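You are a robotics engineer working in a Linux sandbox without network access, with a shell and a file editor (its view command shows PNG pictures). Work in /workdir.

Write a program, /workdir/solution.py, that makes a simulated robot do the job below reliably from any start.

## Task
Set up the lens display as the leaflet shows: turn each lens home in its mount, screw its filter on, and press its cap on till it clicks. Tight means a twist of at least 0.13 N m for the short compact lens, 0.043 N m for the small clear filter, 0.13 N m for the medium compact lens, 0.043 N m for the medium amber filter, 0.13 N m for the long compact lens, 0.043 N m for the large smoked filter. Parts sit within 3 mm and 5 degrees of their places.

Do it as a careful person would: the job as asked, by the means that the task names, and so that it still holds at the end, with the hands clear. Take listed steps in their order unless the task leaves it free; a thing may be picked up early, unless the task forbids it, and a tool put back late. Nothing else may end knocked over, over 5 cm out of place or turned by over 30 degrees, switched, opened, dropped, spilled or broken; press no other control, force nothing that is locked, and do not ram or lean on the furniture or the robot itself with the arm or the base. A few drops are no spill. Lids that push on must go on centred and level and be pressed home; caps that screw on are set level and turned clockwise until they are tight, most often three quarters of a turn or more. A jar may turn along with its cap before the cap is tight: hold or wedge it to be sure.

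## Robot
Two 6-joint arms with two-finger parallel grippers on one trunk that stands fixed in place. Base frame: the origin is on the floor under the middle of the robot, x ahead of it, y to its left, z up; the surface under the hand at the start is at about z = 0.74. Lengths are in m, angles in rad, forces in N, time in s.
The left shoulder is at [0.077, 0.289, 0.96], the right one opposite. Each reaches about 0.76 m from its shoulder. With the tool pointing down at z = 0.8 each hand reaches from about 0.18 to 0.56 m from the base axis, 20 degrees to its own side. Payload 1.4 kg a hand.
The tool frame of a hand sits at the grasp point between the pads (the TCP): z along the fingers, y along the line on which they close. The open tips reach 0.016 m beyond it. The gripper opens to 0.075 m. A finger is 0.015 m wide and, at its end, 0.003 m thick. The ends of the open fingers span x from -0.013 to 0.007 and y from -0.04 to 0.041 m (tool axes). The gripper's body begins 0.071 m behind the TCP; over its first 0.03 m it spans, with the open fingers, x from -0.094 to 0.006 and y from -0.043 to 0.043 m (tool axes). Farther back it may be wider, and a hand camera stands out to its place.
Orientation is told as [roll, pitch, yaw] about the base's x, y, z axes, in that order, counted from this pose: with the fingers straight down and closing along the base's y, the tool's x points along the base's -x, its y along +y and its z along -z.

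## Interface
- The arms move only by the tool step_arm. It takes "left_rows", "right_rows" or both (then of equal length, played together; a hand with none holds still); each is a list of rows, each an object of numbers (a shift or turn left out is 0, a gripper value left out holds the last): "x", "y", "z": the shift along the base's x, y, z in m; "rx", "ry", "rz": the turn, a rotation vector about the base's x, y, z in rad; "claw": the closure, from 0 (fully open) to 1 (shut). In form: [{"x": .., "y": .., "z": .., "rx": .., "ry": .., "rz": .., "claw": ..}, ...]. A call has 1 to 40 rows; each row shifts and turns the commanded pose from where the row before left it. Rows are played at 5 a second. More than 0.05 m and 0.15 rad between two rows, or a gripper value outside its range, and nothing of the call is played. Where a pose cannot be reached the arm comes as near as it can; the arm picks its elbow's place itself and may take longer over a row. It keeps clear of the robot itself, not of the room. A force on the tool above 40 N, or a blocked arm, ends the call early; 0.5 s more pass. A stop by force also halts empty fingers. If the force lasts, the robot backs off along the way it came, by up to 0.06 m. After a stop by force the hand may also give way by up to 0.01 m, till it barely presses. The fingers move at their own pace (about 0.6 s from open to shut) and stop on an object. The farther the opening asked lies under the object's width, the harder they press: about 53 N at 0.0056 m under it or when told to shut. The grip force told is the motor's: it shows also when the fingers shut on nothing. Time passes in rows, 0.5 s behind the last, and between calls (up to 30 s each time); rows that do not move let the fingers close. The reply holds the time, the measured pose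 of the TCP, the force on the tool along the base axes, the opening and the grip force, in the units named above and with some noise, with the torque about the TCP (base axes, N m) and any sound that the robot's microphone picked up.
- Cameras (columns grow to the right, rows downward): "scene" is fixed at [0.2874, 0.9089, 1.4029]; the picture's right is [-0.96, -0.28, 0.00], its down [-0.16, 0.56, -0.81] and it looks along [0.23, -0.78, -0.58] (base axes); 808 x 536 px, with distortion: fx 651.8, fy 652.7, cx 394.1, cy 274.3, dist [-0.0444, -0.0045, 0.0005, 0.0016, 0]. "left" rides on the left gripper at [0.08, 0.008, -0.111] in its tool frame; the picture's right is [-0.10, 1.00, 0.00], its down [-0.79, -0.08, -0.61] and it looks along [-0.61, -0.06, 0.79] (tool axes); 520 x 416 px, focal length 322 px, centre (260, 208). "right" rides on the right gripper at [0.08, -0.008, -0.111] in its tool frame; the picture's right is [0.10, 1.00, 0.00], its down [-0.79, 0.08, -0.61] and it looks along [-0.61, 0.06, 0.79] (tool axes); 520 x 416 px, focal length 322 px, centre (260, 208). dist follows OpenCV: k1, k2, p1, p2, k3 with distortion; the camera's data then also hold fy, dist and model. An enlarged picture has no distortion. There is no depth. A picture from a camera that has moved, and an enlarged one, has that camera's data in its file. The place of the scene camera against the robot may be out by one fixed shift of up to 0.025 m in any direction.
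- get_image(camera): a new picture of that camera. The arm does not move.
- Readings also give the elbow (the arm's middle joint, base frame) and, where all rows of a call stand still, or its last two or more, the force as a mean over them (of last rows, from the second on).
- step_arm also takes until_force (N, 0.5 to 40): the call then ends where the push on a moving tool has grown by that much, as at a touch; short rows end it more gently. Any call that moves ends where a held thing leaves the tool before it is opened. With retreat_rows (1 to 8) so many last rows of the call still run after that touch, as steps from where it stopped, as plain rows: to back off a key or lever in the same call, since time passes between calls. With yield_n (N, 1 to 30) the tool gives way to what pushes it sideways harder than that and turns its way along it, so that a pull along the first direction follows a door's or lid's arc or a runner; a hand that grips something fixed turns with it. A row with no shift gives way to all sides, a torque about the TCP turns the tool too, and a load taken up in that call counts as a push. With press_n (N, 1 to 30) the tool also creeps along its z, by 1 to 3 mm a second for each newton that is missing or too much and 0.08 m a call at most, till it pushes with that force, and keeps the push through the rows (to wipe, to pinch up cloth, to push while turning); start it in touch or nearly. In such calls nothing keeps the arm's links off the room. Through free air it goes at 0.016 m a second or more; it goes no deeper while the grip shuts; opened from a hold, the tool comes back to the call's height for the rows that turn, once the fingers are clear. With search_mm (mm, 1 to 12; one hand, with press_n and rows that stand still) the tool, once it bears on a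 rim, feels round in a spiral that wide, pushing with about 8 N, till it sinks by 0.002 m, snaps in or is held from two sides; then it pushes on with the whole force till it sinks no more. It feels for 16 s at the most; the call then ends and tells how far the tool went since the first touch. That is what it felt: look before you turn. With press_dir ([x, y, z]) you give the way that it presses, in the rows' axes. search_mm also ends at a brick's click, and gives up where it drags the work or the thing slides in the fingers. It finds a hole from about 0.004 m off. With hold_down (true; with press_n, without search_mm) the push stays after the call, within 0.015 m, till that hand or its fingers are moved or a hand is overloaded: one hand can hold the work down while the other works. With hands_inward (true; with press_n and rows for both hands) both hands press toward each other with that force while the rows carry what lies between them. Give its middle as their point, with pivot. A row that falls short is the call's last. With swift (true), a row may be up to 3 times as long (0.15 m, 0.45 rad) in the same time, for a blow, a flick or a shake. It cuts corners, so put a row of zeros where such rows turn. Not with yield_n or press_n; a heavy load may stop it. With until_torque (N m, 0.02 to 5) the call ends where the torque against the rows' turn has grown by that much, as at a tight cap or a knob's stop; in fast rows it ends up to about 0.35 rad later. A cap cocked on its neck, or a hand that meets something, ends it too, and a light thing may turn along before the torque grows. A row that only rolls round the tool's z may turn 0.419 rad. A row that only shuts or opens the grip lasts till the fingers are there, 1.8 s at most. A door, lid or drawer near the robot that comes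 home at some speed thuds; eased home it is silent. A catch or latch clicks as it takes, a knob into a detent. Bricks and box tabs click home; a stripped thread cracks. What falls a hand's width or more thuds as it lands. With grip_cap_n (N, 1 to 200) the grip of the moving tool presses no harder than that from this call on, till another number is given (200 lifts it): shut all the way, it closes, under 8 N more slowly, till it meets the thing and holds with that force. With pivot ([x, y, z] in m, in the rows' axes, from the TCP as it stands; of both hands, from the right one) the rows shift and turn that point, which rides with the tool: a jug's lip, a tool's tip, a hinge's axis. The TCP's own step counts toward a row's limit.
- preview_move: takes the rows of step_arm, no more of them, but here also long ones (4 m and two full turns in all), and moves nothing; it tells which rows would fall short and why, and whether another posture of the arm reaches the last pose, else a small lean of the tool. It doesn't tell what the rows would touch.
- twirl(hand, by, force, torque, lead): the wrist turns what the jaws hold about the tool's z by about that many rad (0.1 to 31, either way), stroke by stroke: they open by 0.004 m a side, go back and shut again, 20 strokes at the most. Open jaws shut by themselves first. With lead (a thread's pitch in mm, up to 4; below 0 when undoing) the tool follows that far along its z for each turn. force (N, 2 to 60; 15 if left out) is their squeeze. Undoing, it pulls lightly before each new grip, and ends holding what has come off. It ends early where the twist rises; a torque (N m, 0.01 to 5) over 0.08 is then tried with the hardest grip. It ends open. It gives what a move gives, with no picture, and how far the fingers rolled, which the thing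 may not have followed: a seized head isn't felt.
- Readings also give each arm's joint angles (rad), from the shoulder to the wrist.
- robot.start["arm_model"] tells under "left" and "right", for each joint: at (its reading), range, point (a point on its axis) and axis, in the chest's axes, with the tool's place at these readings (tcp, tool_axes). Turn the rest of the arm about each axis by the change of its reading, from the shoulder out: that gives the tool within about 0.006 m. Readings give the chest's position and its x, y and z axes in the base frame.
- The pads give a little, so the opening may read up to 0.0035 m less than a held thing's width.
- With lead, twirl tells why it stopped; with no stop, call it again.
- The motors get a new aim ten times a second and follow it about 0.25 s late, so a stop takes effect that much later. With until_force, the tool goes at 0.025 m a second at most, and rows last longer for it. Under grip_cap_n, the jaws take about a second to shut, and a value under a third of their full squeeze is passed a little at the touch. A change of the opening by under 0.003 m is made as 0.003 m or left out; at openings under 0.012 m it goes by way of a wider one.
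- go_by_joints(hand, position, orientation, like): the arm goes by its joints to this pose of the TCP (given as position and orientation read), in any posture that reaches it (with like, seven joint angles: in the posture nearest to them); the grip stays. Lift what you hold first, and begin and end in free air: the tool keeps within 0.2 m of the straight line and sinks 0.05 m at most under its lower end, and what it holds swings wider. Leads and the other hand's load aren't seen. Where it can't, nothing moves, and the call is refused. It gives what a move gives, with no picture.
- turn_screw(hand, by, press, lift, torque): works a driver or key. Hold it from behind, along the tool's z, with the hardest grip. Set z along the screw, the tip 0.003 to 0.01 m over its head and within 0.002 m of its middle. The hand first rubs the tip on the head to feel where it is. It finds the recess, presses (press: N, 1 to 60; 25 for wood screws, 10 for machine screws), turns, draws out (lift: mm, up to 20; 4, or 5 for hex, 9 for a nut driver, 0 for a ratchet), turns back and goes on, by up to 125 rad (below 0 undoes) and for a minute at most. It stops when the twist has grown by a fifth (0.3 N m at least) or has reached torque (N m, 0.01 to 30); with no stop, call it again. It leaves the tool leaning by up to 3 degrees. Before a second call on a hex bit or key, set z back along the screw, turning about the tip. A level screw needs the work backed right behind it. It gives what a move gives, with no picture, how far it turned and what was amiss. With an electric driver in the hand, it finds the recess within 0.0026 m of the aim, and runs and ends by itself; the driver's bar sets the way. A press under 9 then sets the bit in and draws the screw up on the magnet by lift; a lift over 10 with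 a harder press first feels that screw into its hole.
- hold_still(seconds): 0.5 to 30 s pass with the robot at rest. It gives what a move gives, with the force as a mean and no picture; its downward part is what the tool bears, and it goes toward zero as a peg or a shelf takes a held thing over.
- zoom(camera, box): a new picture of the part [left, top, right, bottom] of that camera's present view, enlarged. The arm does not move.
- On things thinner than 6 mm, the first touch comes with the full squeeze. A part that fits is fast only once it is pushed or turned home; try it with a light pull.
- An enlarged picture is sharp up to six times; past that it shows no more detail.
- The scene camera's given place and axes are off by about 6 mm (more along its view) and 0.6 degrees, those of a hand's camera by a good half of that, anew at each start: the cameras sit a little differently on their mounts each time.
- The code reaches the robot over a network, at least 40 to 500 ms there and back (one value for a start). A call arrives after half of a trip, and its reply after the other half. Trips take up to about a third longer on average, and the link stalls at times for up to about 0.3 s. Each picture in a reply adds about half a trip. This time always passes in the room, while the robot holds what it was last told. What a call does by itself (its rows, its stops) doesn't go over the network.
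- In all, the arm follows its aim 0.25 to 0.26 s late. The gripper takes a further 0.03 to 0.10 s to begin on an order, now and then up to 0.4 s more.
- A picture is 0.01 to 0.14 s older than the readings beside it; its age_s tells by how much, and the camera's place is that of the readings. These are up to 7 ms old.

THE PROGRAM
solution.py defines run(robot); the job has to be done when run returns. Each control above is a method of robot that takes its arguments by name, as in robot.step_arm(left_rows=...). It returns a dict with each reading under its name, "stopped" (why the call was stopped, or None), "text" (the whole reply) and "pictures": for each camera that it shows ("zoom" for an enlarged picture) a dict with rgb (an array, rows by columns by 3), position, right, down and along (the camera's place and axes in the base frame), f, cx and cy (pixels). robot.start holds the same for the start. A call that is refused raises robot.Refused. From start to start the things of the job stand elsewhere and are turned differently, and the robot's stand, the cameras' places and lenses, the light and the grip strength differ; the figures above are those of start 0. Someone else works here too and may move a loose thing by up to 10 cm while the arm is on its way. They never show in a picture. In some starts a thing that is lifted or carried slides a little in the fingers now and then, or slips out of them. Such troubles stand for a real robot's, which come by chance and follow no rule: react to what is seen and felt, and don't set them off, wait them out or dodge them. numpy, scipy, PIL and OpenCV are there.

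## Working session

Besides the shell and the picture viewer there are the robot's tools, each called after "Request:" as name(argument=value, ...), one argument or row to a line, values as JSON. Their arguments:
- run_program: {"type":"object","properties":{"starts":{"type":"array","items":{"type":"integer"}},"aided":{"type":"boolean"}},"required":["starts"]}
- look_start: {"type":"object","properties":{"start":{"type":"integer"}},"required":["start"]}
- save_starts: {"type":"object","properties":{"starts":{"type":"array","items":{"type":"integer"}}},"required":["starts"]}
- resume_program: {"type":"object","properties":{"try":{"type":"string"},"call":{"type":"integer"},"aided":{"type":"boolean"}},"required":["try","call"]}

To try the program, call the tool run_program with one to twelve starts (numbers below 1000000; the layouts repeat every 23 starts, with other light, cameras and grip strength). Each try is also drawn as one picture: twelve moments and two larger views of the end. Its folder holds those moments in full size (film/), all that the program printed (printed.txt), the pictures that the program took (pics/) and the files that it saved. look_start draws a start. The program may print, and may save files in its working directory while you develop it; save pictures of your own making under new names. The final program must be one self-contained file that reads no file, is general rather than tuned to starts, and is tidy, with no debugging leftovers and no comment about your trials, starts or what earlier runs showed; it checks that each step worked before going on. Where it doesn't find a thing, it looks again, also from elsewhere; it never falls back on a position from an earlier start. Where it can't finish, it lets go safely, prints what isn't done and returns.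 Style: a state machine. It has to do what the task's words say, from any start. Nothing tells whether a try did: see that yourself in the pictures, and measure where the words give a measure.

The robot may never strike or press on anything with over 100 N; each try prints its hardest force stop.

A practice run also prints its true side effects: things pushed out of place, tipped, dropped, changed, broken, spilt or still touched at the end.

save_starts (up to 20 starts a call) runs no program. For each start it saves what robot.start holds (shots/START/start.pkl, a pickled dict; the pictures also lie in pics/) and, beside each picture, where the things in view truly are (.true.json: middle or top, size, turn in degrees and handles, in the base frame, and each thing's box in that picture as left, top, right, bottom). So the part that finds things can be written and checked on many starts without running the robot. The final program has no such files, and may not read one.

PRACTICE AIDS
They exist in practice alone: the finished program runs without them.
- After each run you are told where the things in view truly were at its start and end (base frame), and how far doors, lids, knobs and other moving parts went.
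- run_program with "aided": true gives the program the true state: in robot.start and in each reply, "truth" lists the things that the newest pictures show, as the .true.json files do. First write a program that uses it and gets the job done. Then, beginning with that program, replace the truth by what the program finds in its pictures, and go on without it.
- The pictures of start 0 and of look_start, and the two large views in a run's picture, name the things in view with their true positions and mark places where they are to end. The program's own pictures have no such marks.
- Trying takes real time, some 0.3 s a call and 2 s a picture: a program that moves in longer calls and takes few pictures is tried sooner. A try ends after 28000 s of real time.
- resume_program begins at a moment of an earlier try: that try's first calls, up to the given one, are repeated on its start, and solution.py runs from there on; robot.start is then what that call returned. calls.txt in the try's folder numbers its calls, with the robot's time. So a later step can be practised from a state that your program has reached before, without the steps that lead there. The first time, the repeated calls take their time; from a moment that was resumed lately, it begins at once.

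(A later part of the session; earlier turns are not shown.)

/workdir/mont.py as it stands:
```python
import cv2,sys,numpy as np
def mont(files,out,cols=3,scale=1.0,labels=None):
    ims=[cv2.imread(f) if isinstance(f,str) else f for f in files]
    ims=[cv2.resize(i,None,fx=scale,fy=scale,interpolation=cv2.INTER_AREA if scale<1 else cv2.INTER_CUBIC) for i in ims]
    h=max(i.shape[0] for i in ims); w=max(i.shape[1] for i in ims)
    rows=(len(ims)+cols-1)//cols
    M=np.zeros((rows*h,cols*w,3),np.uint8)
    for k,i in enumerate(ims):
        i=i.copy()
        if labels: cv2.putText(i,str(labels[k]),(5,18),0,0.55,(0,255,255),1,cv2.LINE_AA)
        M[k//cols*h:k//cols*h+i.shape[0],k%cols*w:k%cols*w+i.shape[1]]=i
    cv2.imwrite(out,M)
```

```bash
cd /workdir/src; cat p4_*.py p5_*.py
```

```text
# ---------------------------------------------------------------------------------------------------------------
# Finding things whose place is not known
# ---------------------------------------------------------------------------------------------------------------

WORK_AREA = ((0.2, 0.88), (-0.7, 0.8))
COLOURS = ("yellow", "green", "blue")
LEVEL = (0.01, 0.01, 0.006, 0.02, 0.02, 0.1)
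LOOSE = (0.015, 0.015, 0.008, 0.2, 0.2, 0.2)


def in_work_area(point):
    return all(low < value < high for value, (low, high) in zip(point, WORK_AREA))


def plan_view(view, z, step):
    """A level grid of points over the work area at this height, with their pixels and whether these show."""
    xs, ys = (np.arange(low, high, step) for low, high in WORK_AREA)
    points = np.stack(grid(xs, ys, [z]), 1).reshape(len(xs), len(ys), 3)
    uv = view.project(points)
    return points, uv, view.shows(uv)


def peaks(score, floor, apart, count):
    """Indices of the highest local maxima of a map."""
    score = np.float32(score)
    where = np.argwhere((score >= cv2.dilate(score, np.ones((apart, apart), np.uint8))) & (score > floor))
    return sorted(map(tuple, where), key=lambda index: -score[index])[:count]


def find_rail(view, rail):
    """Looks for coloured rings at the mounts' spacing. Gives a fit and the order of the colours, or None."""
    step = 0.002
    points, uv, shown = plan_view(view, TABLE + rail.DECK + 0.002, step)
    radius = np.hypot(*np.mgrid[-21:22, -21:22]) * step
    on, off = (radius > 0.023) & (radius < 0.031), (radius < 0.016) | ((radius > 0.036) & (radius < 0.042))
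    rings = {}
    for colour in COLOURS:
        score = cv2.filter2D(view.sample(view.tint(colour), uv) * shown, -1, on / on.sum() - 2 * off / off.sum())
        rings[colour] = [points[index] for index in peaks(score, 0.12, 21, 3)]
    best = None
    for first, second in itertools.combinations(COLOURS, 2):
        third, = set(COLOURS) - {first, second}
        for a, b in itertools.product(rings[first], rings[second]):
            spaces = round(length(b - a) / rail.SPACING)
            if spaces not in (1, 2) or abs(length(b - a) - spaces * rail.SPACING) > 0.012:
                continue
            choices = ([((first, third, second), (a + b) / 2)] if spaces == 2 else
                       [((first, second, third), b), ((third, first, second), a)])
            for colours, middle in choices:
                trial = Rail()
                trial.colours = colours
                pose = Pose([*middle[:2], TABLE], turn(UP, math.atan2(*(b - a)[1::-1])))
                fit = fit_pose([view], trial, pose, (0.004, 0.003, 0.002, 0.001), LEVEL)
                if trial.matches(fit) and fit.count(third) > 8 and (best is None or fit.count() > best[0].count()):
                    best = fit, colours
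    return best


def lens_attitudes():
    """Upright, leaning, lying and upside down."""
    return [UP, *(UP * 0.94 + spokes(6) * 0.34), *spokes(24), -UP]


def match_lens(view, lens, pixel, others):
    """The best fit of the lens with the visible arc of its coloured band about this pixel."""
    guesses, ray = [], unit(view.at_height(pixel, TABLE) - view.camera.p)
    for axis in lens_attitudes():
        across = unit(axis * (ray @ axis) - ray)
        arc = across * 0.78 * lens.radius + axis * np.mean(lens.BAND)
        pose = pointing(view.at_height(pixel, lens.resting_height(axis) + arc[2]) - arc, axis)
        guesses.append(slide(view, lens, pose, 0.7 * lens.radius, others))
    fits = []
    for _, pose in sorted(guesses, key=lambda guess: -guess[0])[:4]:
        pose = Pose(view.at_height(view.project(pose.p), lens.resting_height(pose.axis)), pose.R)
        fits.append(fit_pose([view], lens, pose, (0.005, 0.003, 0.002, 0.001), LOOSE, others))
    return max(fits, key=lambda fit: fit.count() * fit.share() + fit.count(lens.colour))


def band_pixels(view, lens, rail, others):
    """The middles of the patches that have the colour of the lens's band, apart from the mounts."""
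    mask = np.uint8(view.tint(lens.colour) > 0.4)
    _, _, stats, middles = cv2.connectedComponentsWithStats(mask)
    pixels = []
    for index in 1 + np.argsort(-stats[1:, cv2.CC_STAT_AREA])[:12]:
        pixel = middles[index] + 0.5
        place = view.at_height(pixel, TABLE + rail.DECK)
        area = stats[index, cv2.CC_STAT_AREA] / view.scale(place) ** 2
        on_mount = rail.pose is not None and length(place - rail.mount(lens.colour).p) < 0.034
        covered = any(meets(view.camera.p, place[None], other.pose, other.cylinders, True)[0] for other in others)
        if in_work_area(view.at_height(pixel, TABLE + 0.04)) and 2e-5 < area < 2e-3 and not on_mount and not covered:
            pixels.append(pixel)
    return pixels[:4]


def face_of(view, disc, pose):
    """What the middle of a disc looks like: its brightness, its amber tint and how much lettering it has."""
    points = np.stack(grid(*[np.arange(-0.016, 0.0161, 0.0005)] * 2, [-0.001]), 1)
    uv = view.project(pose @ points[length(points) < 0.62 * disc.radius])
    uv = uv[view.shows(uv)]
    if len(uv) < 800:
        return None
    light = view.maps["light"]
    size = 2 * int(0.002 * view.scale(pose.p)) + 3
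    marks = cv2.morphologyEx(light, cv2.MORPH_TOPHAT, np.ones((size, size), np.uint8))
    level = np.median(view.sample(light, uv))
    return level, view.sample(view.tint("amber"), uv).mean(), np.percentile(view.sample(marks, uv), 90) / (level + 0.05)


def looks_like(view, disc, pose):
    """Whether the face at this pose is that of this kind of disc; None if too little of it shows."""
    face = face_of(view, disc, pose)
    if face is None:
        return None
    level, amber, lettering = face
    if isinstance(disc, Cap):
        return bool(amber < 0.3 < lettering)
    return bool({"amber": amber > 0.3, "clear": max(amber, lettering) < 0.3 and level > 0.24,
                 "smoked": max(amber, lettering) < 0.3 and level < 0.4}[disc.glass])


def dark_rings(view, radius, z, others):
    """Places where a dark ring of this radius may lie with its top at this height."""
    points, uv, shown = plan_view(view, z, 0.002)
    light = view.maps["light"]
    dark = np.float32((view.sample(light, uv) < 0.6) & shown)
    rim = np.abs(np.hypot(*np.mgrid[-15:16, -15:16]) * 0.002 - radius + 0.002) < 0.001
    likely = cv2.filter2D(dark, -1, rim / rim.sum()) > 0.6
    centres, out = points[likely][:, None], spokes(32)
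    lower = UP * 0.0065 * (((view.camera.p - centres) * out).sum(2, keepdims=True) > 0)
    inner, outer = (view.project(centres + out * (radius + by) - lower) for by in (-0.0015, 0.0018))
    low, high = view.sample(light, inner), view.sample(light, outer)
    score = np.zeros(likely.shape)
    score[likely] = (np.clip((high - low) / (high + 0.05), -0.1, 0.3) * view.shows(outer)).mean(1)
    places = [points[index] for index in peaks(score, 0.09, 11, 14)]
    return [place for place in places
            if not any(meets(view.camera.p, place[None], other.pose, other.cylinders, True)[0] for other in others)]


def find_discs(view, discs, others):
    """Fits for those of the discs that lie face up in the view; of two on one place, the better one."""
    found = []
    for disc in discs:
        for place in dark_rings(view, disc.radius, TABLE + 0.019, others):
            if looks_like(view, disc, Pose(place)):
                pose = slide(view, disc, Pose(place), 0.004, others)[1]
                fit = fit_pose([view], disc, pose, (0.002, 0.0015, 0.001), LEVEL, others)
                if disc.matches(fit) and looks_like(view, disc, fit.pose):
                    found.append((disc, fit))
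    return [(disc, fit) for disc, fit in found
            if not any(length(rival.pose.p - fit.pose.p) < 0.03 and rival.share() > fit.share() for _, rival in found)]


def free_spots(views):
    """Places well inside the stretches of table that the views show bare."""
    step, bare, marked = 0.004, False, False
    for view in views:
        points, uv, shown = plan_view(view, TABLE, step)
        shown &= (view.sample(cv2.dilate(view.blind, np.ones((11, 11))), uv) < 0.5) & (view.scale(points) > 550)
        light = view.maps["light"]
        contrast = cv2.morphologyEx(light, cv2.MORPH_GRADIENT, np.ones((5, 5))) / (light + 0.1)
        bare |= shown & (view.sample(light, uv) > 0.6)
        marked |= shown & (view.sample(contrast, uv) > 0.25)
    room = cv2.distanceTransform(np.pad(np.uint8(bare & ~marked), 1), cv2.DIST_L2, 5)[1:-1, 1:-1] * step
    points, room = points[::10, ::10].reshape(-1, 3), room[::10, ::10].ravel()
    return points[(room > 0.055) & (points[:, 0] < 0.6)]


# ---------------------------------------------------------------------------------------------------------------
# One arm: its corrected readings, its camera and its moves
# ---------------------------------------------------------------------------------------------------------------

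class Trouble(Exception):
    """A step did not work; the message says how."""


OPEN = 0.075
STIFFNESS = np.array([80, 80, 80, 10, 10, 10.0])
BACKLASH = np.array([0.17, 0.55, 0.25, 0.3, 0.25, 0.3]) * DEG
LIFT = np.array([0, -1, 0.25, 0.75, 0, 0])
BODY = np.concatenate([
    np.stack(grid([-0.088, -0.044, 0], [-0.04, 0, 0.04], [-0.077, -0.098], [0.007]), 1),
    [[0.08, 0, -0.111, 0.022], [0.045, 0, -0.125, 0.014], [0.01, 0, -0.135, 0.014],
     [-0.044, 0, -0.125, 0.036], [-0.044, 0, -0.17, 0.04]]])


def eased(count):
    """Fractions of a move that starts and ends gently."""
    return 0.5 - 0.5 * np.cos(np.arange(1, count + 1) * math.pi / count)


def wrench(force=(0, 0, 0), torque=(0, 0, 0)):
    return np.concatenate([force, torque]).astype(float)


def wrist_sag(q):
    return np.multiply.outer(0.02 * np.sin(q[..., 1:4].sum(-1)), np.eye(6)[3])


class Arm:
    """Joint angles `q` are as the motors read them; poses are corrected by the calibration."""

    def __init__(self, robot, hand):
        self.robot, self.hand = robot, hand
        self.offsets, self.shift = np.zeros(6), np.zeros(3)
        self.held = self.hold = None
        self.note(robot.start)
        self.aim, self.load = self.q, wrench()
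        picture = robot.start["pictures"][hand]
        self.given_mount = self.mount = forward(hand, self.q).inverse() @ camera_of(picture)
        self.white = white_of(picture["rgb"])
        self.lens = View(picture, Pose(), self.white)

    # Readings

    def note(self, reply):
        self.reply = reply
        roll, pitch, yaw = reply[self.hand + "_orientation"]
        axes = turn(UP, yaw) @ turn(Y, pitch) @ turn(X, roll) @ FINGERS_DOWN
        self.q = inverse(self.hand, Pose(reply[self.hand + "_position"], axes))
        self.gap = reply[self.hand + "_finger_gap"]

    def pose_at(self, q):
        return forward(self.hand, q + self.offsets + wrist_sag(q)).shifted(self.shift)

    def joints(self, pose):
        q = inverse(self.hand, pose.shifted(-self.shift))
        return q - self.offsets - wrist_sag(q)

    @property
    def pose(self):
        return self.pose_at(self.q)

    def heading_to(self, point):
        return math.atan2(*(point - SHOULDER[self.hand])[1::-1])

    def room(self, q):
        """How far the nearest joint is from its stop; a nearly straight elbow counts as at its stop."""
        return np.minimum(q - JOINT_LOW - np.eye(6)[2] * 0.12, JOINT_HIGH - q).min(-1)

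    def twist(self):
        """The torque of the last joint, clockwise about the way the fingers point."""
        return SIDE[self.hand] * STIFFNESS[5] * (self.aim - self.q)[5]

    # Pictures

    def view_of(self, picture, gap):
        tool = self.pose_at(inverse(self.hand, camera_of(picture) @ self.given_mount.inverse()))
        return View(picture, tool @ self.mount, self.white, [tool @ s for s in Fingers(gap).screens(0.0012)])

    def picture(self, box=None):
        if box is None:
            picture = self.robot.get_image(camera=self.hand)["pictures"][self.hand]
        else:
            picture = self.robot.zoom(camera=self.hand, box=box)["pictures"]["zoom"]
        self.q = inverse(self.hand, camera_of(picture) @ self.given_mount.inverse())
        return picture

    def look(self, points=None, margin=0.0):
        """A view, enlarged round the points if there are any."""
        box = None
        if points is not None:
            box = box_round(self.lens, (self.pose @ self.mount).inverse() @ points, margin)
        return self.view_of(self.picture(box), self.gap)

    # Commands

    def sync(self):
        """Makes the commanded pose the measured one."""
        self.aim, self.load = self.q, wrench()
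        pose = forward(self.hand, self.q)
        angles = Rotation.from_matrix(pose.R @ FINGERS_DOWN).as_euler("xyz")
        self.note(self.robot.go_by_joints(hand=self.hand, position=pose.p.tolist(), orientation=angles.tolist()))

    def send(self, aims, gap=None, **options):
        """Plays joint aims as rows. Gives the reason if the robot stopped early."""
        poses = forward(self.hand, np.array([self.aim, *aims]))
        rows = []
        for step in poses[:-1].gap_to(poses[1:]):
            count = int(max(length(step[:3]) / 0.049, length(step[3:]) / 0.149)) + 1
            rows += [dict(zip(("x", "y", "z", "rx", "ry", "rz"), (step / count).tolist())) for _ in range(count)]
        if gap is not None:
            rows[0]["claw"] = float(np.clip(1 - gap / OPEN, 0, 1))
        for first in range(0, len(rows), 40):
            self.note(self.robot.step_arm(**{self.hand + "_rows": rows[first:first + 40]}, **options))
            if self.reply["stopped"]:
                self.aim, self.load = self.q, wrench()
                return self.reply["stopped"]
        self.aim = np.array(aims[-1])
        return None

    def give(self, q, load):
        """How far the soft joints must be led to exert this wrench."""
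        return (jacobian(self.hand, q).swapaxes(-1, -2) @ load[..., None])[..., 0] / STIFFNESS

    def play(self, path, load=None, **options):
        """Follows joint angles, leading each joint by its backlash and by what the load needs."""
        load = wrench() if load is None else load
        if self.held is not None and not self.held.seated:
            load = load + wrench(UP * self.held.weight)
        side = np.clip((self.aim - self.q - self.give(self.q, self.load)) / BACKLASH, -1, 1)
        ramp = np.minimum(np.arange(1, len(path) + 1) / min(3, len(path)), 1)[:, None]
        aims = path + self.give(path, self.load + (load - self.load) * ramp)
        for aim, step in zip(aims, np.diff([self.q, *path], axis=0)):
            side = np.clip(side + step / 0.002, -1, 1)
            aim += BACKLASH * side
        self.load = load
        return self.send(aims, **options)

    def follow(self, poses, load=None, **options):
        path = self.joints(poses)
        if self.room(path).min() < min(self.room(self.q), 0) - 0.04:
            raise Trouble(f"the way is beyond the {self.hand} arm's reach")
        return self.play(path, load, **options)

    def line(self, goal, pace=0.015, load=None, **options):
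        """A straight move of about `pace` metres a row."""
        start = self.pose
        step = start.gap_to(goal)
        count = int(max(length(step[:3]) / pace, length(step[3:]) / 0.07)) + 1
        return self.follow(start.moved(eased(count)[:, None] * step), load, **options)

    def nudge(self, goal, point):
        """One correction towards the goal that leaves alone the joints whose move would hardly matter."""
        lead, steady = self.aim - self.q, self.give(self.q, self.load)
        error = (self.pose @ Pose(point)).gap_to(goal @ Pose(point))
        error[2] *= 0.7 if error[2] < -0.003 else 1
        weights = np.array([1, 1, 0.7, 0.05, 0.05, 0.02])
        damping = np.array([0.12, 0.08, 0.05, 0.015, 0.015, 0.02]) * (1 if length(error[:3]) < 0.0025 else 0.1)
        J = jacobian(self.hand, self.q)
        J[:3] += np.cross(J[3:].T, self.pose.R @ point).T
        J *= weights[:, None]
        step = np.linalg.solve(J.T @ J + np.diag(damping ** 2), J.T @ (error * weights))
        step *= np.abs(step) * length(J.T) > 0.00025
        way = np.sign(step)
        lead = np.where(way != 0, steady + way * np.maximum(way * (lead - steady), BACKLASH), lead)
        count = int(length(error[:3]) / 0.004) + 1
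        return self.send([self.q + lead + step * (k + 1) / count for k in range(count)])

    def settle(self, goal, across, height, point=np.zeros(3)):
        """Corrects till this point of the tool is where the goal has it; tells how far off it remains."""
        for _ in range(8):
            error = goal @ point - self.pose @ point
            if length(error[:2]) < across and abs(error[2]) < height:
                break
            if self.nudge(goal, point):
                raise Trouble("the hand met something")
        return length(goal @ point - self.pose @ point)

    def lower(self, goal, push):
        """Goes down to the goal and on till something bears the hand, and pushes on that."""
        self.line(goal, pace=0.003)
        for load in (wrench(), wrench(UP * -push)):
            for _ in range(6):
                height = self.pose.p[2]
                self.follow(goal.shifted(np.outer(height - goal.p[2] - np.array([0.0015, 0.003]), UP)), load)
                if height - self.pose.p[2] < 0.0012:
                    break

    def press(self, load, rows=2, at=None):
        """Exerts a wrench where the hand is, or at the given pose."""
        q = self.q if at is None else self.joints(at)
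        before, self.load = self.load, load
        return self.send([q + self.give(q, before + (load - before) * (k + 1) / rows) for k in range(rows)])

    def placing(self, target):
        """The tool pose, nearest to the present one, that gives the held part the target's place and axis."""
        now = self.pose @ self.hold
        return Pose(target.p, rot(swing(now.axis, target.axis)) @ now.R) @ self.hold.inverse()

    def set_gap(self, gap, squeeze=None):
        options = {} if squeeze is None else {"grip_cap_n": squeeze}
        self.send([self.aim], gap, **options)

    # Keeping clear

    def clearances(self, tools, gap, obstacles, carried=None):
        """Least distances of the fingers and of the rest of the hand from each obstacle."""
        thin = Fingers(gap).points() if carried is None else np.concatenate([Fingers(gap).points(), carried])
        fingers, body = tools @ thin, tools @ BODY[:, :3]
        return (np.stack([thing.distance(fingers).min(-1) for thing in obstacles], -1),
                np.stack([(thing.distance(body) - BODY[:, 3]).min(-1) for thing in obstacles], -1))

    def travel(self, goal, obstacles, gap=None):
        """Goes to a pose by the joints, in as flat an arch as clears the obstacles."""
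        end = self.joints(goal)
        if self.room(end) < -0.04:
            raise Trouble(f"a place is beyond the {self.hand} arm's reach")
        s = np.linspace(0, 1, 41)[:, None]
        arch = np.sin(np.minimum(np.minimum(s, 1 - s) / 0.35, 1) * math.pi / 2)
        lifts = np.array([0, 0.05, 0.1, 0.16, 0.24, 0.34, 0.46, 0.6])
        paths = self.q + s * (end - self.q) + lifts[:, None, None] * arch * LIFT
        paths[..., 3] = np.minimum(paths[..., 3], max(JOINT_HIGH[3] - 0.05, self.q[3], end[3]))
        tools = self.pose_at(paths)
        carried = None if self.held is None else self.hold @ self.held.hull()
        clear = np.minimum(*self.clearances(tools, max(self.gap, gap or 0), obstacles, carried))
        from_start, from_end = (length(tools.p[0] - tools.p[0, k])[:, None] for k in (0, -1))
        wanted = np.minimum(0.035, np.minimum(clear[0, 0] + 0.25 * from_start, clear[0, -1] + 0.25 * from_end))
        best = (np.maximum(wanted - 0.003 - clear, 0).max((1, 2)) + 0.01 * lifts).argmin()
        steps = tools[best, :-1].gap_to(tools[best, 1:])
        time = np.cumsum([0, *np.maximum(length(steps[:, :3]) / 0.028, length(steps[:, 3:]) / 0.085)])
        moments = eased(int(time[-1]) + 2) * time[-1]
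        if self.play(np.stack([np.interp(moments, time, q) for q in paths[best].T], 1), gap=gap):
            raise Trouble(f"the {self.hand} arm was stopped on its way ({self.reply['stopped']})")


def box_round(view, points, margin):
    """A box of the picture's shape round the pixels of the points, with a margin in metres."""
    uv = view.project(points)
    low, high = uv.min(0), uv.max(0)
    size = high - low + 2 * margin * view.scale(points.mean(0))
    size = view.size * np.clip((size / view.size).max(), 1 / 6, 1)
    corner = np.clip((low + high - size) / 2, 0, view.size - size)
    return [int(round(value)) for value in (*corner, *(corner + size))]


def calibrate_camera(arm, pictures):
    """Finds where the camera sits, from pictures of the open fingers."""
    fingers = Fingers(OPEN)
    views = [View(picture, arm.given_mount, arm.white) for picture in pictures]
    guesses = [slide(view, fingers, Pose(arm.given_mount.axis * depth), 0.008)[1]
               for view in views for depth in (-0.008, 0, 0.008)]
    spread = (0.005, 0.005, 0.005, 0.002, 0.002, 0.002)
    fit = max((fit_pose(views, fingers, guess, (0.002, 0.001, 0.0006), spread, prior=Pose()) for guess in guesses),
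              key=Fit.count)
    if fit.share() < 0.5:
        raise Trouble(f"the {arm.hand} camera does not show the fingers")
    arm.mount = fit.pose.inverse() @ arm.given_mount


def calibrate_joints(arms, rail, sights):
    """Finds the offsets of the arms' readings, and the rail's place, from sights of the rail in many postures.

    A sight is an arm, its joint readings, the rail's pose in its tool frame and that pose's covariance.
    """
    spread = np.array([*np.array([0.8, 0.6, 0.6, 2, 1.3, 2.2]) * DEG, 0.01, 0.01, 0.01, 0.005, 0.005, 0.005])
    mounts, guess = [arm.mount for arm in arms], rail.pose
    weights = [np.linalg.cholesky(np.linalg.inv(covariance)).T for *_, covariance in sights]

    def errors(x):
        rail.pose = Pose([guess.p[0] + x[-3], guess.p[1] + x[-2], TABLE], turn(UP, x[-1]) @ guess.R)
        parts = []
        for arm, mount, own in zip(arms, mounts, x[:-3].reshape(-1, 12)):
            arm.offsets, arm.shift, arm.mount = own[:6], own[6:9], Pose(R=rot(own[9:])) @ mount
            parts.append(own / spread)
            mine = [(sight, weight) for sight, weight in zip(sights, weights) if sight[0] is arm]
            for (_, q, seen, _), weight in mine:
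                tool = arm.pose_at(q)
                parts.append(weight @ (tool @ Pose(R=rot(own[9:])) @ seen).gap_to(rail.pose))
                parts.append((tool.p - forward(arm.hand, q).p) / (0.008 * math.sqrt(len(mine))))
        return np.concatenate(parts)

    errors(least_squares(errors, np.zeros(12 * len(arms) + 3), loss="soft_l1", f_scale=2, x_scale=0.01).x)
```

```bash
cd /workdir/src; cat p6_*.py; cat build.py log_wrap.py dv.py
```

```text
# ---------------------------------------------------------------------------------------------------------------
# Choosing the arm, the grasp and the way
# ---------------------------------------------------------------------------------------------------------------

HEADINGS = np.arange(36) * 10 * DEG
BACK_OFF, HOVER = 0.045, 0.05
DETOUR = 1.0


def lack(value, least, plenty):
    """0 where there is plenty, 1 at the least that will do, infinite below that."""
    return np.where(value < least, np.inf, np.clip((plenty - value) / (plenty - least), 0, 1) ** 2)


def upright(pose):
    return pose.axis[2] > math.cos(30 * DEG)


def squared(pose):
    """The pose of a round part without its turn about its own axis, and level if it nearly is."""
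    return pointing(pose.p, UP if pose.axis[2] > math.cos(7 * DEG) else pose.axis)


def opening(part):
    return min(2 * part.radius + 0.02, OPEN)


def strain(arm, tools, gap, things, least_bend=0.2):
    """How awkward each tool pose is for the arm: 0 is easy, infinite will not do."""
    q = arm.joints(tools)
    room = np.minimum(q - JOINT_LOW, JOINT_HIGH - q)
    cost = (lack(room[..., [0, 1, 3, 4]].min(-1), 0.05, 0.3) + lack(room[..., 5], 0.08, 0.4)
            + lack(room[..., 2], least_bend, 0.8) + 0.1 * q[..., 5] ** 2 + 0.2 * (q[..., 4] - math.pi / 2) ** 2)
    usable = np.isfinite(cost)
    fingers, body = arm.clearances(tools[usable], gap, [Table, Leaflet, *things])
    cost[usable] += (lack(fingers[:, 0], 0.001, 0.003) + lack(fingers[:, 2:].min(1, initial=1), 0.003, 0.012)
                     + 2 * lack(body[:, 0], 0.01, 0.045) + lack(body[:, 2:].min(1, initial=1), 0.006, 0.03)
                     + 20 * np.maximum(-body[:, 1], 0))
    return cost


def handling(arm, part, tools, things):
    """The strain of taking or releasing the part with these tool poses, with the ways there and away."""
    cost = strain(arm, tools, opening(part), things)
    usable = np.isfinite(cost)
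    for way in (tools[usable].axis * -BACK_OFF, UP * HOVER):
        cost[usable] += 0.3 * strain(arm, tools[usable].shifted(way), opening(part), things, least_bend=0.05)
    return cost


class Grips:
    """Ways to hold a part: pairs of lean and depth, each at any heading."""

    def __init__(self, part, leans, depths, cost):
        self.part, (leans, depths) = part, grid(leans * DEG, depths)
        self.poses = part.grip(*np.broadcast_arrays(HEADINGS, leans[:, None], depths[:, None]))
        self.leans, self.depths, self.cost = leans, depths, cost(leans, depths)

    def costs(self, arm, places, things, wanted=True):
        """The cost for each place of the part, each grip and each heading; only for the wanted grips."""
        wanted = np.broadcast_to(wanted, self.leans.shape)
        tools = Pose(places.p[..., None, None, :], places.R[..., None, None, :, :]) @ self.poses[wanted]
        cost = np.full(places.p.shape[:-1] + self.poses.p.shape[:-1], np.inf)
        if wanted.any():
            cost[..., wanted, :] = handling(arm, self.part, tools, things)
        return cost


def grips_from_above(part):
    if isinstance(part, Disc):
        return Grips(part, np.arange(0, 46, 5), [part.bite], lambda lean, depth: 1.5 * lean ** 2)
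    return Grips(part, np.arange(0, 63, 4), [part.bite, 0.009], lambda lean, depth: lean ** 2 + 100 * (part.bite - depth))


def grips_from_aside(lens):
    return Grips(lens, np.arange(-140, 141, 10), lens.height * np.array([0.3, 0.5, 0.7]),
                 lambda lean, depth: 20 * (depth / lens.height - 0.5) ** 2)


class Move:
    """Take the part with this arm and grip and put it in this place on the table; with no place, on its seat."""

    def __init__(self, cost, arm, grip, place):
        self.cost, self.arm, self.grip, self.place = cost, arm, grip, place


def resting(part, spots, axes):
    """Poses of the part on the table, with its middle over each of the spots and its axis each of these ways."""
    poses = [pointing((spot + axis * part.height / 2) * [1, 1, 0] + UP * part.resting_height(axis), axis)
             for spot in spots for axis in axes]
    return Pose([pose.p for pose in poses], [pose.R for pose in poses])


def apart_from(things, part):
    """The things, without the part and what it is to sit on."""
    stack = [part]
    while isinstance(stack[-1].base, Part):
        stack.append(stack[-1].base)
    return [thing for thing in things if thing not in stack]


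def plan_move(arms, part, spots, things):
    """The first move of the easiest way to the seat: straight there, by way of a standing place on the table,
    or, for a lens that points the wrong way, by way of a lying place too. None if there is no way."""
    pose, things = squared(part.pose), [thing for thing in things if thing is not part]
    last = grips_from_above(part)
    first = last if upright(pose) or isinstance(part, Disc) else grips_from_aside(part)
    take = {arm: first.costs(arm, pose, things) + first.cost[:, None] for arm in arms}
    usable = {arm: np.isfinite(take[arm].min(-1)) for arm in arms}
    takers = [arm for arm in arms if usable[arm].any()]
    seat = {arm: last.costs(arm, part.seat(), apart_from(things, part), last.leans < 46 * DEG).min(-1) + last.cost
            for arm in arms}
    moves = []

    def consider(arm, onward, places=None):
        cost = take[arm].min(-1) + onward
        if np.isfinite(cost.min()):
            place, grip = np.unravel_index(cost.argmin(), cost.shape)
            moves.append(Move(cost.min(), arm, first.poses[grip, take[arm][grip].argmin()],
                              None if places is None else places[place]))

    def putting(arm, grips, places, wanted):
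        return grips.costs(arm, places, things, wanted).min(-1) + grips.cost + length(places.p - pose.p)[:, None]

    for arm in takers if first is last else ():
        consider(arm, seat[arm][None])
    if not takers or not len(spots) or any(move.cost < 2 * DETOUR for move in moves):
        return min(moves, key=lambda move: move.cost, default=None)

    standing = resting(part, spots, [UP])
    from_standing = DETOUR + length(standing.p - part.seat().p) + np.min(
        [(putting(arm, last, standing, np.isfinite(seat[arm])) + seat[arm]).min(-1) for arm in arms], 0)
    for arm in takers:
        consider(arm, putting(arm, first, standing, usable[arm]) + from_standing[:, None], standing)

    for arm in takers if first is not last and not any(move.cost < 6 * DETOUR for move in moves) else ():
        handy = spots[np.argsort(np.abs(length(spots - SHOULDER[arm.hand]) - 0.48) + 0.2 * length(spots - pose.p))[:4]]
        lying, raising = resting(part, handy, spokes(8)), np.abs(first.leans) < 61 * DEG
        raised = (putting(arm, first, standing, raising) + from_standing[:, None]).min(0)
        at_lying = putting(arm, first, lying, usable[arm] | raising)
        consider(arm, at_lying + (at_lying + raised).min(-1, keepdims=True) + DETOUR, lying)
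    return min(moves, key=lambda move: move.cost, default=None)


def plan_stroke(arms, part, things):
    """The arm and its grips, from start to end, for a long and easy clockwise stroke on the seated part."""
    strokes = []
    for arm, lean in itertools.product(arms, np.arange(0, 46, 5) * DEG):
        headings = arm.heading_to(part.pose.p) + np.arange(110, -111, -5) * DEG
        grips = part.grip(headings, lean + 0 * headings, part.bite)
        cost = strain(arm, Pose(part.pose.p) @ grips, opening(part), apart_from(things, part), least_bend=0.35)
        for start in range(len(headings) - 1):
            total = np.maximum.accumulate(cost[start:])[1:] + 1.5 / (headings[start] - headings[start + 1:])
            strokes.append((total.min() + 1.5 * lean ** 2, arm, grips[start:start + total.argmin() + 2]))
    cost, arm, grips = min(strokes, key=lambda stroke: stroke[0])
    if not np.isfinite(cost):
        raise Trouble("no arm can turn it where it sits")
    return arm, grips


def plan_roll(arm, lens, things):
    """The pose of the shut fingers on top of a lying lens, and the level way that rolls it towards the arm."""
    way = unit(np.cross(lens.pose.axis, UP))
    way *= np.sign(way @ (SHOULDER[arm.hand] - lens.middle))
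    over, along, heading, lean, roll = grid(np.array([30, 20, 10, 0]) * DEG, [-0.012, 0, 0.012], [-0.2, 0, 0.2],
                                            np.arange(40, 91, 5) * DEG, np.array([-90, 0, 90]) * DEG)
    tips = (lens.middle + np.outer(along, lens.pose.axis)
            + (lens.radius + 0.003) * (np.outer(np.cos(over), UP) - np.outer(np.sin(over), way)))
    R = tool_axes(arm.heading_to(lens.middle) + heading, lean) @ turn(UP, roll)
    tools = Pose(tips - R @ UP * Fingers.TIP, R)
    cost = strain(arm, tools, 0, [thing for thing in things if thing is not lens]) - 3 * over + 20 * np.abs(along) + lean
    if not np.isfinite(cost.min()):
        raise Trouble("it lies out of reach")
    best = cost.argmin()
    return tools[best], way * lens.radius * (over[best] + math.sin(over[best]) + 0.5)


def vantage(arm, point, things, distance, lean=0.1, sideways=0.0):
    """A tool pose, near the wished one, from which the hand's camera shows the point clear of the fingers."""
    far, leans, turns = grid(distance + np.array([-0.03, 0, 0.03, 0.06, 0.1, 0.15, 0.22]), np.arange(-0.4, 0.95, 0.1),
                             sideways + np.arange(-0.6, 0.61, 0.2))
    R = tool_axes(arm.heading_to(point) + turns, leans)
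    tools = Pose(point - R @ [-0.37, 0, 0.93] * far[:, None] - R @ arm.mount.p, R)
    cost = (strain(arm, tools, OPEN, things, least_bend=0.35) + lack(tools.p[:, 2], TABLE + 0.11, TABLE + 0.12)
            + 4 * np.abs(far - distance) + np.abs(leans - lean) + 0.6 * np.abs(turns - sideways))
    return tools[cost.argmin()] if np.isfinite(cost.min()) else None
"""build.py [final] [resume=RUN:call:state] [verbose=a,b] [extra=file] [parts=N]"""
import sys,glob,pickle,zlib,re
o=dict(a.split('=',1) if '=' in a else (a,1) for a in sys.argv[1:])
s=''.join(open(f).read() for f in sorted(glob.glob('/workdir/src/p[0-9]_*.py')))
if 'final' not in o:
    res=None
    if 'resume' in o:
        run,n,st=o['resume'].split(':'); S=pickle.load(open(glob.glob(f'/workdir/runs/{run}*/fits.pkl')[0],'rb'))['snap']; res=(int(n),st,zlib.compress(S[int(n),st]))
    job=s[s.index('    # States: getting to know'):]; states=[n for n in re.findall(r'\n    def (\w+)\(self\):',job)]
    s+='\nRESUME=%r\nVERBOSE=%r\nSTATES=%r\n'%(res,o.get('verbose','').split(','),states)+open('/workdir/src/log_wrap.py').read()
    if 'parts' in o: s+='''
def halt_(j):
    if len(j.waiting)<=9-%s: raise Halt
wrap(Job,'next_part',before=halt_)
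'''%o['parts']
    if 'extra' in o: s+=open(o['extra']).read()
compile(s,'s','exec'); open('/workdir/solution.py','w').write(s); print(len(s.split('\n')),'lines')


# ======== development logging (not part of the final program) ========
import pickle, time, traceback, zlib
NAMES={'short lens':'short compact lens','medium lens':'medium compact lens','long lens':'long compact lens','clear filter':'small clear filter','amber filter':'medium amber filter','smoked filter':'large smoked filter','small cap':'small pinch cap','medium cap':'medium pinch cap','large cap':'large pinch cap','lens display rail':'lens display rail'}
LOGF=[]; FITS=[]; TRUTH={}; CUR={'n':0,'clock':0,'job':None}; SNAP={}
def mm(v): return '['+' '.join('%.1f'%(x*1000) for x in np.ravel(v))+']'
def log(*a): LOGF.append('%4d %6.1f '%(CUR['n'],CUR['clock'])+' '.join(str(x) for x in a))
class Spy:
    def __init__(s,robot): s._r=robot; s.start=robot.start; s.Refused=robot.Refused
    def __getattr__(s,name):
        f=getattr(s._r,name)
        def call(**k):
            r=f(**k); CUR['n']+=1; CUR['clock']=r.get('clock',CUR['clock'])
            for t in r.get('truth') or []: TRUTH[t['name']]=t
            tx=r.get('text','')
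            if name=='step_arm':
                h='left' if 'left_rows' in k else 'right'
                snd=[l for l in tx.split('\n') if any(w in l.lower() for w in ('sound','click','thud','crack','heard'))]
                if r['stopped'] or snd: log('      !',r['stopped'],snd)
                if CUR.get('verbose'): log('        rows',len(k[h+'_rows']),'F',r[h+'_ft_force'],'T',r[h+'_wrist_torque'],'gap',r[h+'_finger_gap'],'z %.4f'%r[h+'_position'][2])
            return r
        return call
def wrap(cls,name,after=None,before=None):
    f=getattr(cls,name)
    def g(self,*a,**k):
        n=CUR['n']; b=before(self,*a,**k) if before else None
        r=f(self,*a,**k)
        if after: after(self,r,CUR['n']-n,b,*a,**k)
        return r
    g.__name__=name; setattr(cls,name,g)
def tr(p):
    t=TRUTH.get(NAMES[p.name]); return '' if not t else 'true %s tilt %s yaw %s'%(mm(t['centre']),t['tilt'],t['yaw'])
def snap(j):
    r=[a.robot for a in j.arms]; pics=j.pictures; j.robot=None; j.pictures=[]
    for a in j.arms: a.robot=None; a.reply={k:v for k,v in a.reply.items() if k!='pictures'}; a.lens.rgb=None
    b=pickle.dumps(plain(j,{})); j.robot=r[0]; j.pictures=pics
    for a in j.arms: a.robot=r[0]
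    return b
def plain(o,memo):
    if id(o) in memo: return memo[id(o)]
    if isinstance(o,(Job,Arm,Part,Rail,Pose,Move,View)):
        d={'__cls':type(o).__name__}; memo[id(o)]=d
        for k,v in o.__dict__.items():
            if not callable(v): d[k]=plain(v,memo)
        return d
    if isinstance(o,list): return [plain(x,memo) for x in o]
    if isinstance(o,tuple): return tuple(plain(x,memo) for x in o)
    return o
def unplain(o,memo):
    if id(o) in memo: return memo[id(o)]
    if isinstance(o,dict) and '__cls' in o:
        x=object.__new__(globals()[o['__cls']]); memo[id(o)]=x
        for k,v in o.items():
            if k!='__cls': setattr(x,k,unplain(v,memo))
        return x
    if isinstance(o,list): return [unplain(x,memo) for x in o]
    if isinstance(o,tuple): return tuple(unplain(x,memo) for x in o)
    return o
def enter(name):
    def before(j):
        p=j.part; log('==',name,p.name if p else '',j.arm.hand if j.arm else '',(mm(p.middle) if p.pose is not None else 'nowhere')+' '+tr(p) if p else '')
        CUR['verbose']=name in VERBOSE
        if name not in ('survey','calibrate'): SNAP[CUR['n'],name]=snap(j)
    return before
for s_ in STATES: wrap(Job,s_,before=enter(s_))
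def after_plan(j,r,n,b):
    m=j.move
    if m: log('   move',m.arm.hand,'lean %.0f cost %.1f'%(math.acos(-m.grip.axis[2])/DEG*np.sign(1e-6-m.grip.R[2,0]),m.cost),'seat' if m.place is None else mm(m.place.p)+str(m.place.axis.round(1)),'spots',len(j.free()))
wrap(Job,'plan',after_plan)
def after_cal(j,r,n,b):
    for a in j.arms: log('   ',a.hand,(a.offsets/DEG).round(1),mm(a.shift))
    for p in j.parts: log('   ',p.name,'nowhere' if p.pose is None else mm(p.middle)+str(p.pose.axis.round(2)),tr(p))
    pickle.dump([(a.hand,p) for a,p in j.pictures],open('survey.pkl','wb'))
wrap(Job,'calibrate',after_cal)
_fit_pose=fit_pose; LAST=[]
def fit_pose(*a,**k):
    f=_fit_pose(*a,**k); LAST.append(f); return f
def keep(view,j,**k):
    FITS.append(dict(n=CUR['n'],jpg=cv2.imencode('.png',view.rgb)[1],f=view.f,centre=view.centre,camera=(view.camera.p,view.camera.R),white=view.white,screens=view.screens,job=snap(j),**k))
def after_match(j,r,n,b,view,shape,guess,reach,spread):
    f=max(LAST,key=Fit.count); held=j.arm.held is shape and not shape.seated
    log('    match#%d'%len(FITS),shape.name,'held' if held else '','OK' if r else 'FAIL','%.2f %d'%(f.share(),f.count()),'d',mm(f.pose.p-guess.p),'tilt %.1f'%(angle_between(f.pose.axis,guess.axis)/DEG))
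    keep(view,j,kind='match',shape=shape.name,guess=(guess.p,guess.R),fit=(f.pose.p,f.pose.R),reach=reach,spread=spread,ok=r is not None)
wrap(Job,'match',after_match,lambda *a,**k:LAST.clear())
def after_search(j,r,n,b,views,wanted):
    if len(views)==1:
        p=wanted[0]; log('    search#%d'%len(FITS),p.name,'nowhere' if p.pose is None else mm(p.middle)+str(p.pose.axis.round(2)),tr(p))
        keep(views[0],j,kind='search',shape=p.name,fit=None if p.pose is None else (p.pose.p,p.pose.R),ok=p.pose is not None)
    LAST.clear()
wrap(Job,'search',after_search)
def after_settle(a,r,n,b,goal,across,height,point=np.zeros(3)): log('    settle',b,'->',mm(a.pose@point-goal@point),'rot %.1f'%(length(a.pose.gap_to(goal)[3:])/DEG),'calls',n)
wrap(Arm,'settle',after_settle,lambda a,goal,across,height,point=np.zeros(3):mm(a.pose@point-goal@point))
wrap(Arm,'lower',lambda a,r,n,b,goal,push:log('    lower',mm(a.pose.p-goal.p),'rot %.1f'%(length(a.pose.gap_to(goal)[3:])/DEG),'calls',n))
wrap(Arm,'set_gap',lambda a,r,n,b,gap,squeeze=None:log('    grip',mm(a.gap),a.reply[a.hand+'_grasp_force'],'moved',mm(a.pose.p-b)) if gap==0 else None,lambda a,*x,**k:a.pose.p)
def after_follow(a,r,n,b,poses,load=None,**o):
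    if 'until_torque' in o: log('    stroke %.0f of %.0f'%(-rotvec(a.pose.R@b.R.T)[2]/DEG,-rotvec(poses.R[-1]@b.R.T)[2]/DEG),'lean %.0f'%(math.acos(-b.axis[2])/DEG),'off',mm(a.pose.p-poses.p[-1]),'T',a.reply[a.hand+'_wrist_torque'],'F',a.reply[a.hand+'_ft_force'],'gap',mm(a.gap))
wrap(Arm,'follow',after_follow,lambda a,*x,**k:a.pose)
wrap(Job,'holds_against_twist',lambda j,r,n,b,*x:log('    twist',r,'turned %.1f'%(-rotvec(j.arm.pose.R@b.R.T)[2]/DEG),'T',j.arm.reply[j.arm.hand+'_wrist_torque'],'lag %.2f'%j.arm.twist(),'moved',mm(j.arm.pose.p-b.p),'gap',mm(j.arm.gap)),lambda j,*x:j.arm.pose)
_print=print
def print(*a): log('PRINT',*a); _print(*a)
class Halt(Exception): pass
def run(robot):
    spy=Spy(robot); j=Job(spy) if RESUME is None else unplain(pickle.loads(zlib.decompress(RESUME[2])),{})
    try:
        if RESUME is None: j.run()
        else:
            CUR['n']=RESUME[0]; j.robot=spy
            for a in j.arms: a.robot=spy
            j.survey=getattr(j,RESUME[1]); j.run()
    except Halt: log('halt')
    except Exception: log(traceback.format_exc()); _print(traceback.format_exc()[-600:])
    open('log.txt','w').write('\n'.join(LOGF)+'\n'); pickle.dump(dict(fits=FITS,snap=SNAP),open('fits.pkl','wb'))
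import sys,pickle,glob,json,time
sys.path.append('/workdir'); sys.path.append('/workdir/dev')
from mont import mont
for f in sorted(glob.glob('/workdir/src/p[0-9]_*.py')): exec(compile(open(f).read(),f,'exec'))
np.set_printoptions(precision=4,suppress=True,linewidth=200)
NAMES={'short lens':'short compact lens','medium lens':'medium compact lens','long lens':'long compact lens','clear filter':'small clear filter','amber filter':'medium amber filter','smoked filter':'large smoked filter','small cap':'small pinch cap','medium cap':'medium pinch cap','large cap':'large pinch cap','lens display rail':'lens display rail'}
def readpose(r,h):
    o=r[h+'_orientation']; return Pose(r[h+'_position'],turn(UP,o[2])@turn(Y,o[1])@turn(X,o[0])@FINGERS_DOWN)
def loadrun(run):
    L=pickle.load(open(f'/workdir/runs/{run}/log.pkl','rb')); T={}; W={}
    for l in L:
        for t in l.get('truth') or []: T.setdefault(t['name'],t)
        k,p=list(l['pictures'].items())[0]; h=l.get('hand'); l['pic']=p
        if k!='zoom' or not h: W.setdefault(h,white_of(p['rgb']))
        if h and 'read' in l:
            l['tool']=readpose(l['read'],h); l['gap']=l['read'][h+'_finger_gap']; l['view']=View(p,camera_of(p),W[h],[l['tool']@s for s in Fingers(l['gap']).screens(0.004)])
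        else: l['view']=View(p,camera_of(p),W.get(h,white_of(p['rgb'])))
    return L,T
def draw(view,items,z=1.0,gamma=0.6,others=(),blind=False):
    im=cv2.LUT(view.rgb[...,::-1].copy(),((np.arange(256)/255)**gamma*255).astype(np.uint8))
    if blind: im[...,1]=np.minimum(im[...,1]+view.blind*40,255)
    im=cv2.resize(im,None,fx=z,fy=z,interpolation=cv2.INTER_CUBIC)
    for shape,pose in items:
        for e in shape.edges(pose.inverse()@view.camera.p):
            if not len(e.points): continue
            for u in e.seen_in(view,pose,[o for o in others if o is not shape])[1]: cv2.circle(im,tuple(int(x) for x in (u*z-0.5)*16),12,(0,0,255) if e.channel=='light' else (255,0,255),-1,cv2.LINE_AA,4)
    return im
RUNS=[f'022_start{s}' for s in (1,2,3,6,9,12,14,21)]
def fingercal(L):
    for h in SIDE:
        ls=[l for l in L if l.get('hand')==h]; m=ls[0]['tool'].inverse()@ls[0]['view'].camera
        vs=[View(l['pic'],m,l['view'].white) for l in ls if l['tag']=='fingers' and l['gap']>0.07]; F=Fingers(0.075)
        best=max((fit_pose(vs,F,slide(vs[0],F,Pose(m.axis*d),0.008)[1],(0.002,0.001,0.0006),(.005,.005,.005,.002,.002,.002),prior=Pose()) for d in (-0.008,0,0.008)),key=Fit.count)
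        m=best.pose.inverse()@m
        for l in ls: l['mount']=m; l['view']=View(l['pic'],l['tool']@m,l['view'].white,[l['tool']@s for s in Fingers(l['gap']).screens(0.001)])
class FakeRobot:
    def __init__(s,start): s.start=start
def setup(run):
    L=pickle.load(open(f'/workdir/runs/{run}/log.pkl','rb')); T={}; st=pickle.load(open('/workdir/shots/%s/start.pkl'%run.split('start')[1],'rb')); rail,parts=make_things(); arms={h:Arm(FakeRobot(st),h) for h in SIDE}; S=[]
    for l in L:
        for t in l.get('truth') or []: T.setdefault(t['name'],t)
        l['pic']=list(l['pictures'].values())[0]
        if l.get('hand'): l['gap']=l['read'][l['hand']+'_finger_gap']
    for h,a in arms.items():
        ls=[l for l in L if l.get('hand')==h]; a.white=np.median([white_of(l['pic']['rgb']) for l in ls if l['tag']=='survey'],0)
        calibrate_camera(a,[l['pic'] for l in ls if l['tag']=='fingers' and l['gap']>0.07])
        for l in ls:
            if l['tag']!='rail': continue
            v=a.view_of(l['pic'],l['gap']); r=find_rail(v,rail)
            if r is None: continue
            f,rail.colours=r; rail.pose=Pose([*f.pose.p[:2],TABLE],turn(UP,math.atan2(f.pose.R[1,0],f.pose.R[0,0]))); f=fit_pose([v],rail,f.pose,(0.002,0.001,0.0007),(.05,.05,.05,.2,.2,.2))
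            q=inverse(h,camera_of(l['pic'])@a.given_mount.inverse()); S.append((a,q,a.pose_at(q).inverse()@f.pose,np.linalg.inv(f.information+np.eye(6))*4+np.diag(np.square([.001,.001,.001,.003,.003,.003]))))
    calibrate_joints(list(arms.values()),rail,S)
    for l in L: l['view']=arms[l['hand']].view_of(l['pic'],l['gap']) if l.get('hand') else View(l['pic'],camera_of(l['pic']),white_of(l['pic']['rgb']))
    return L,T,arms,rail,parts
```

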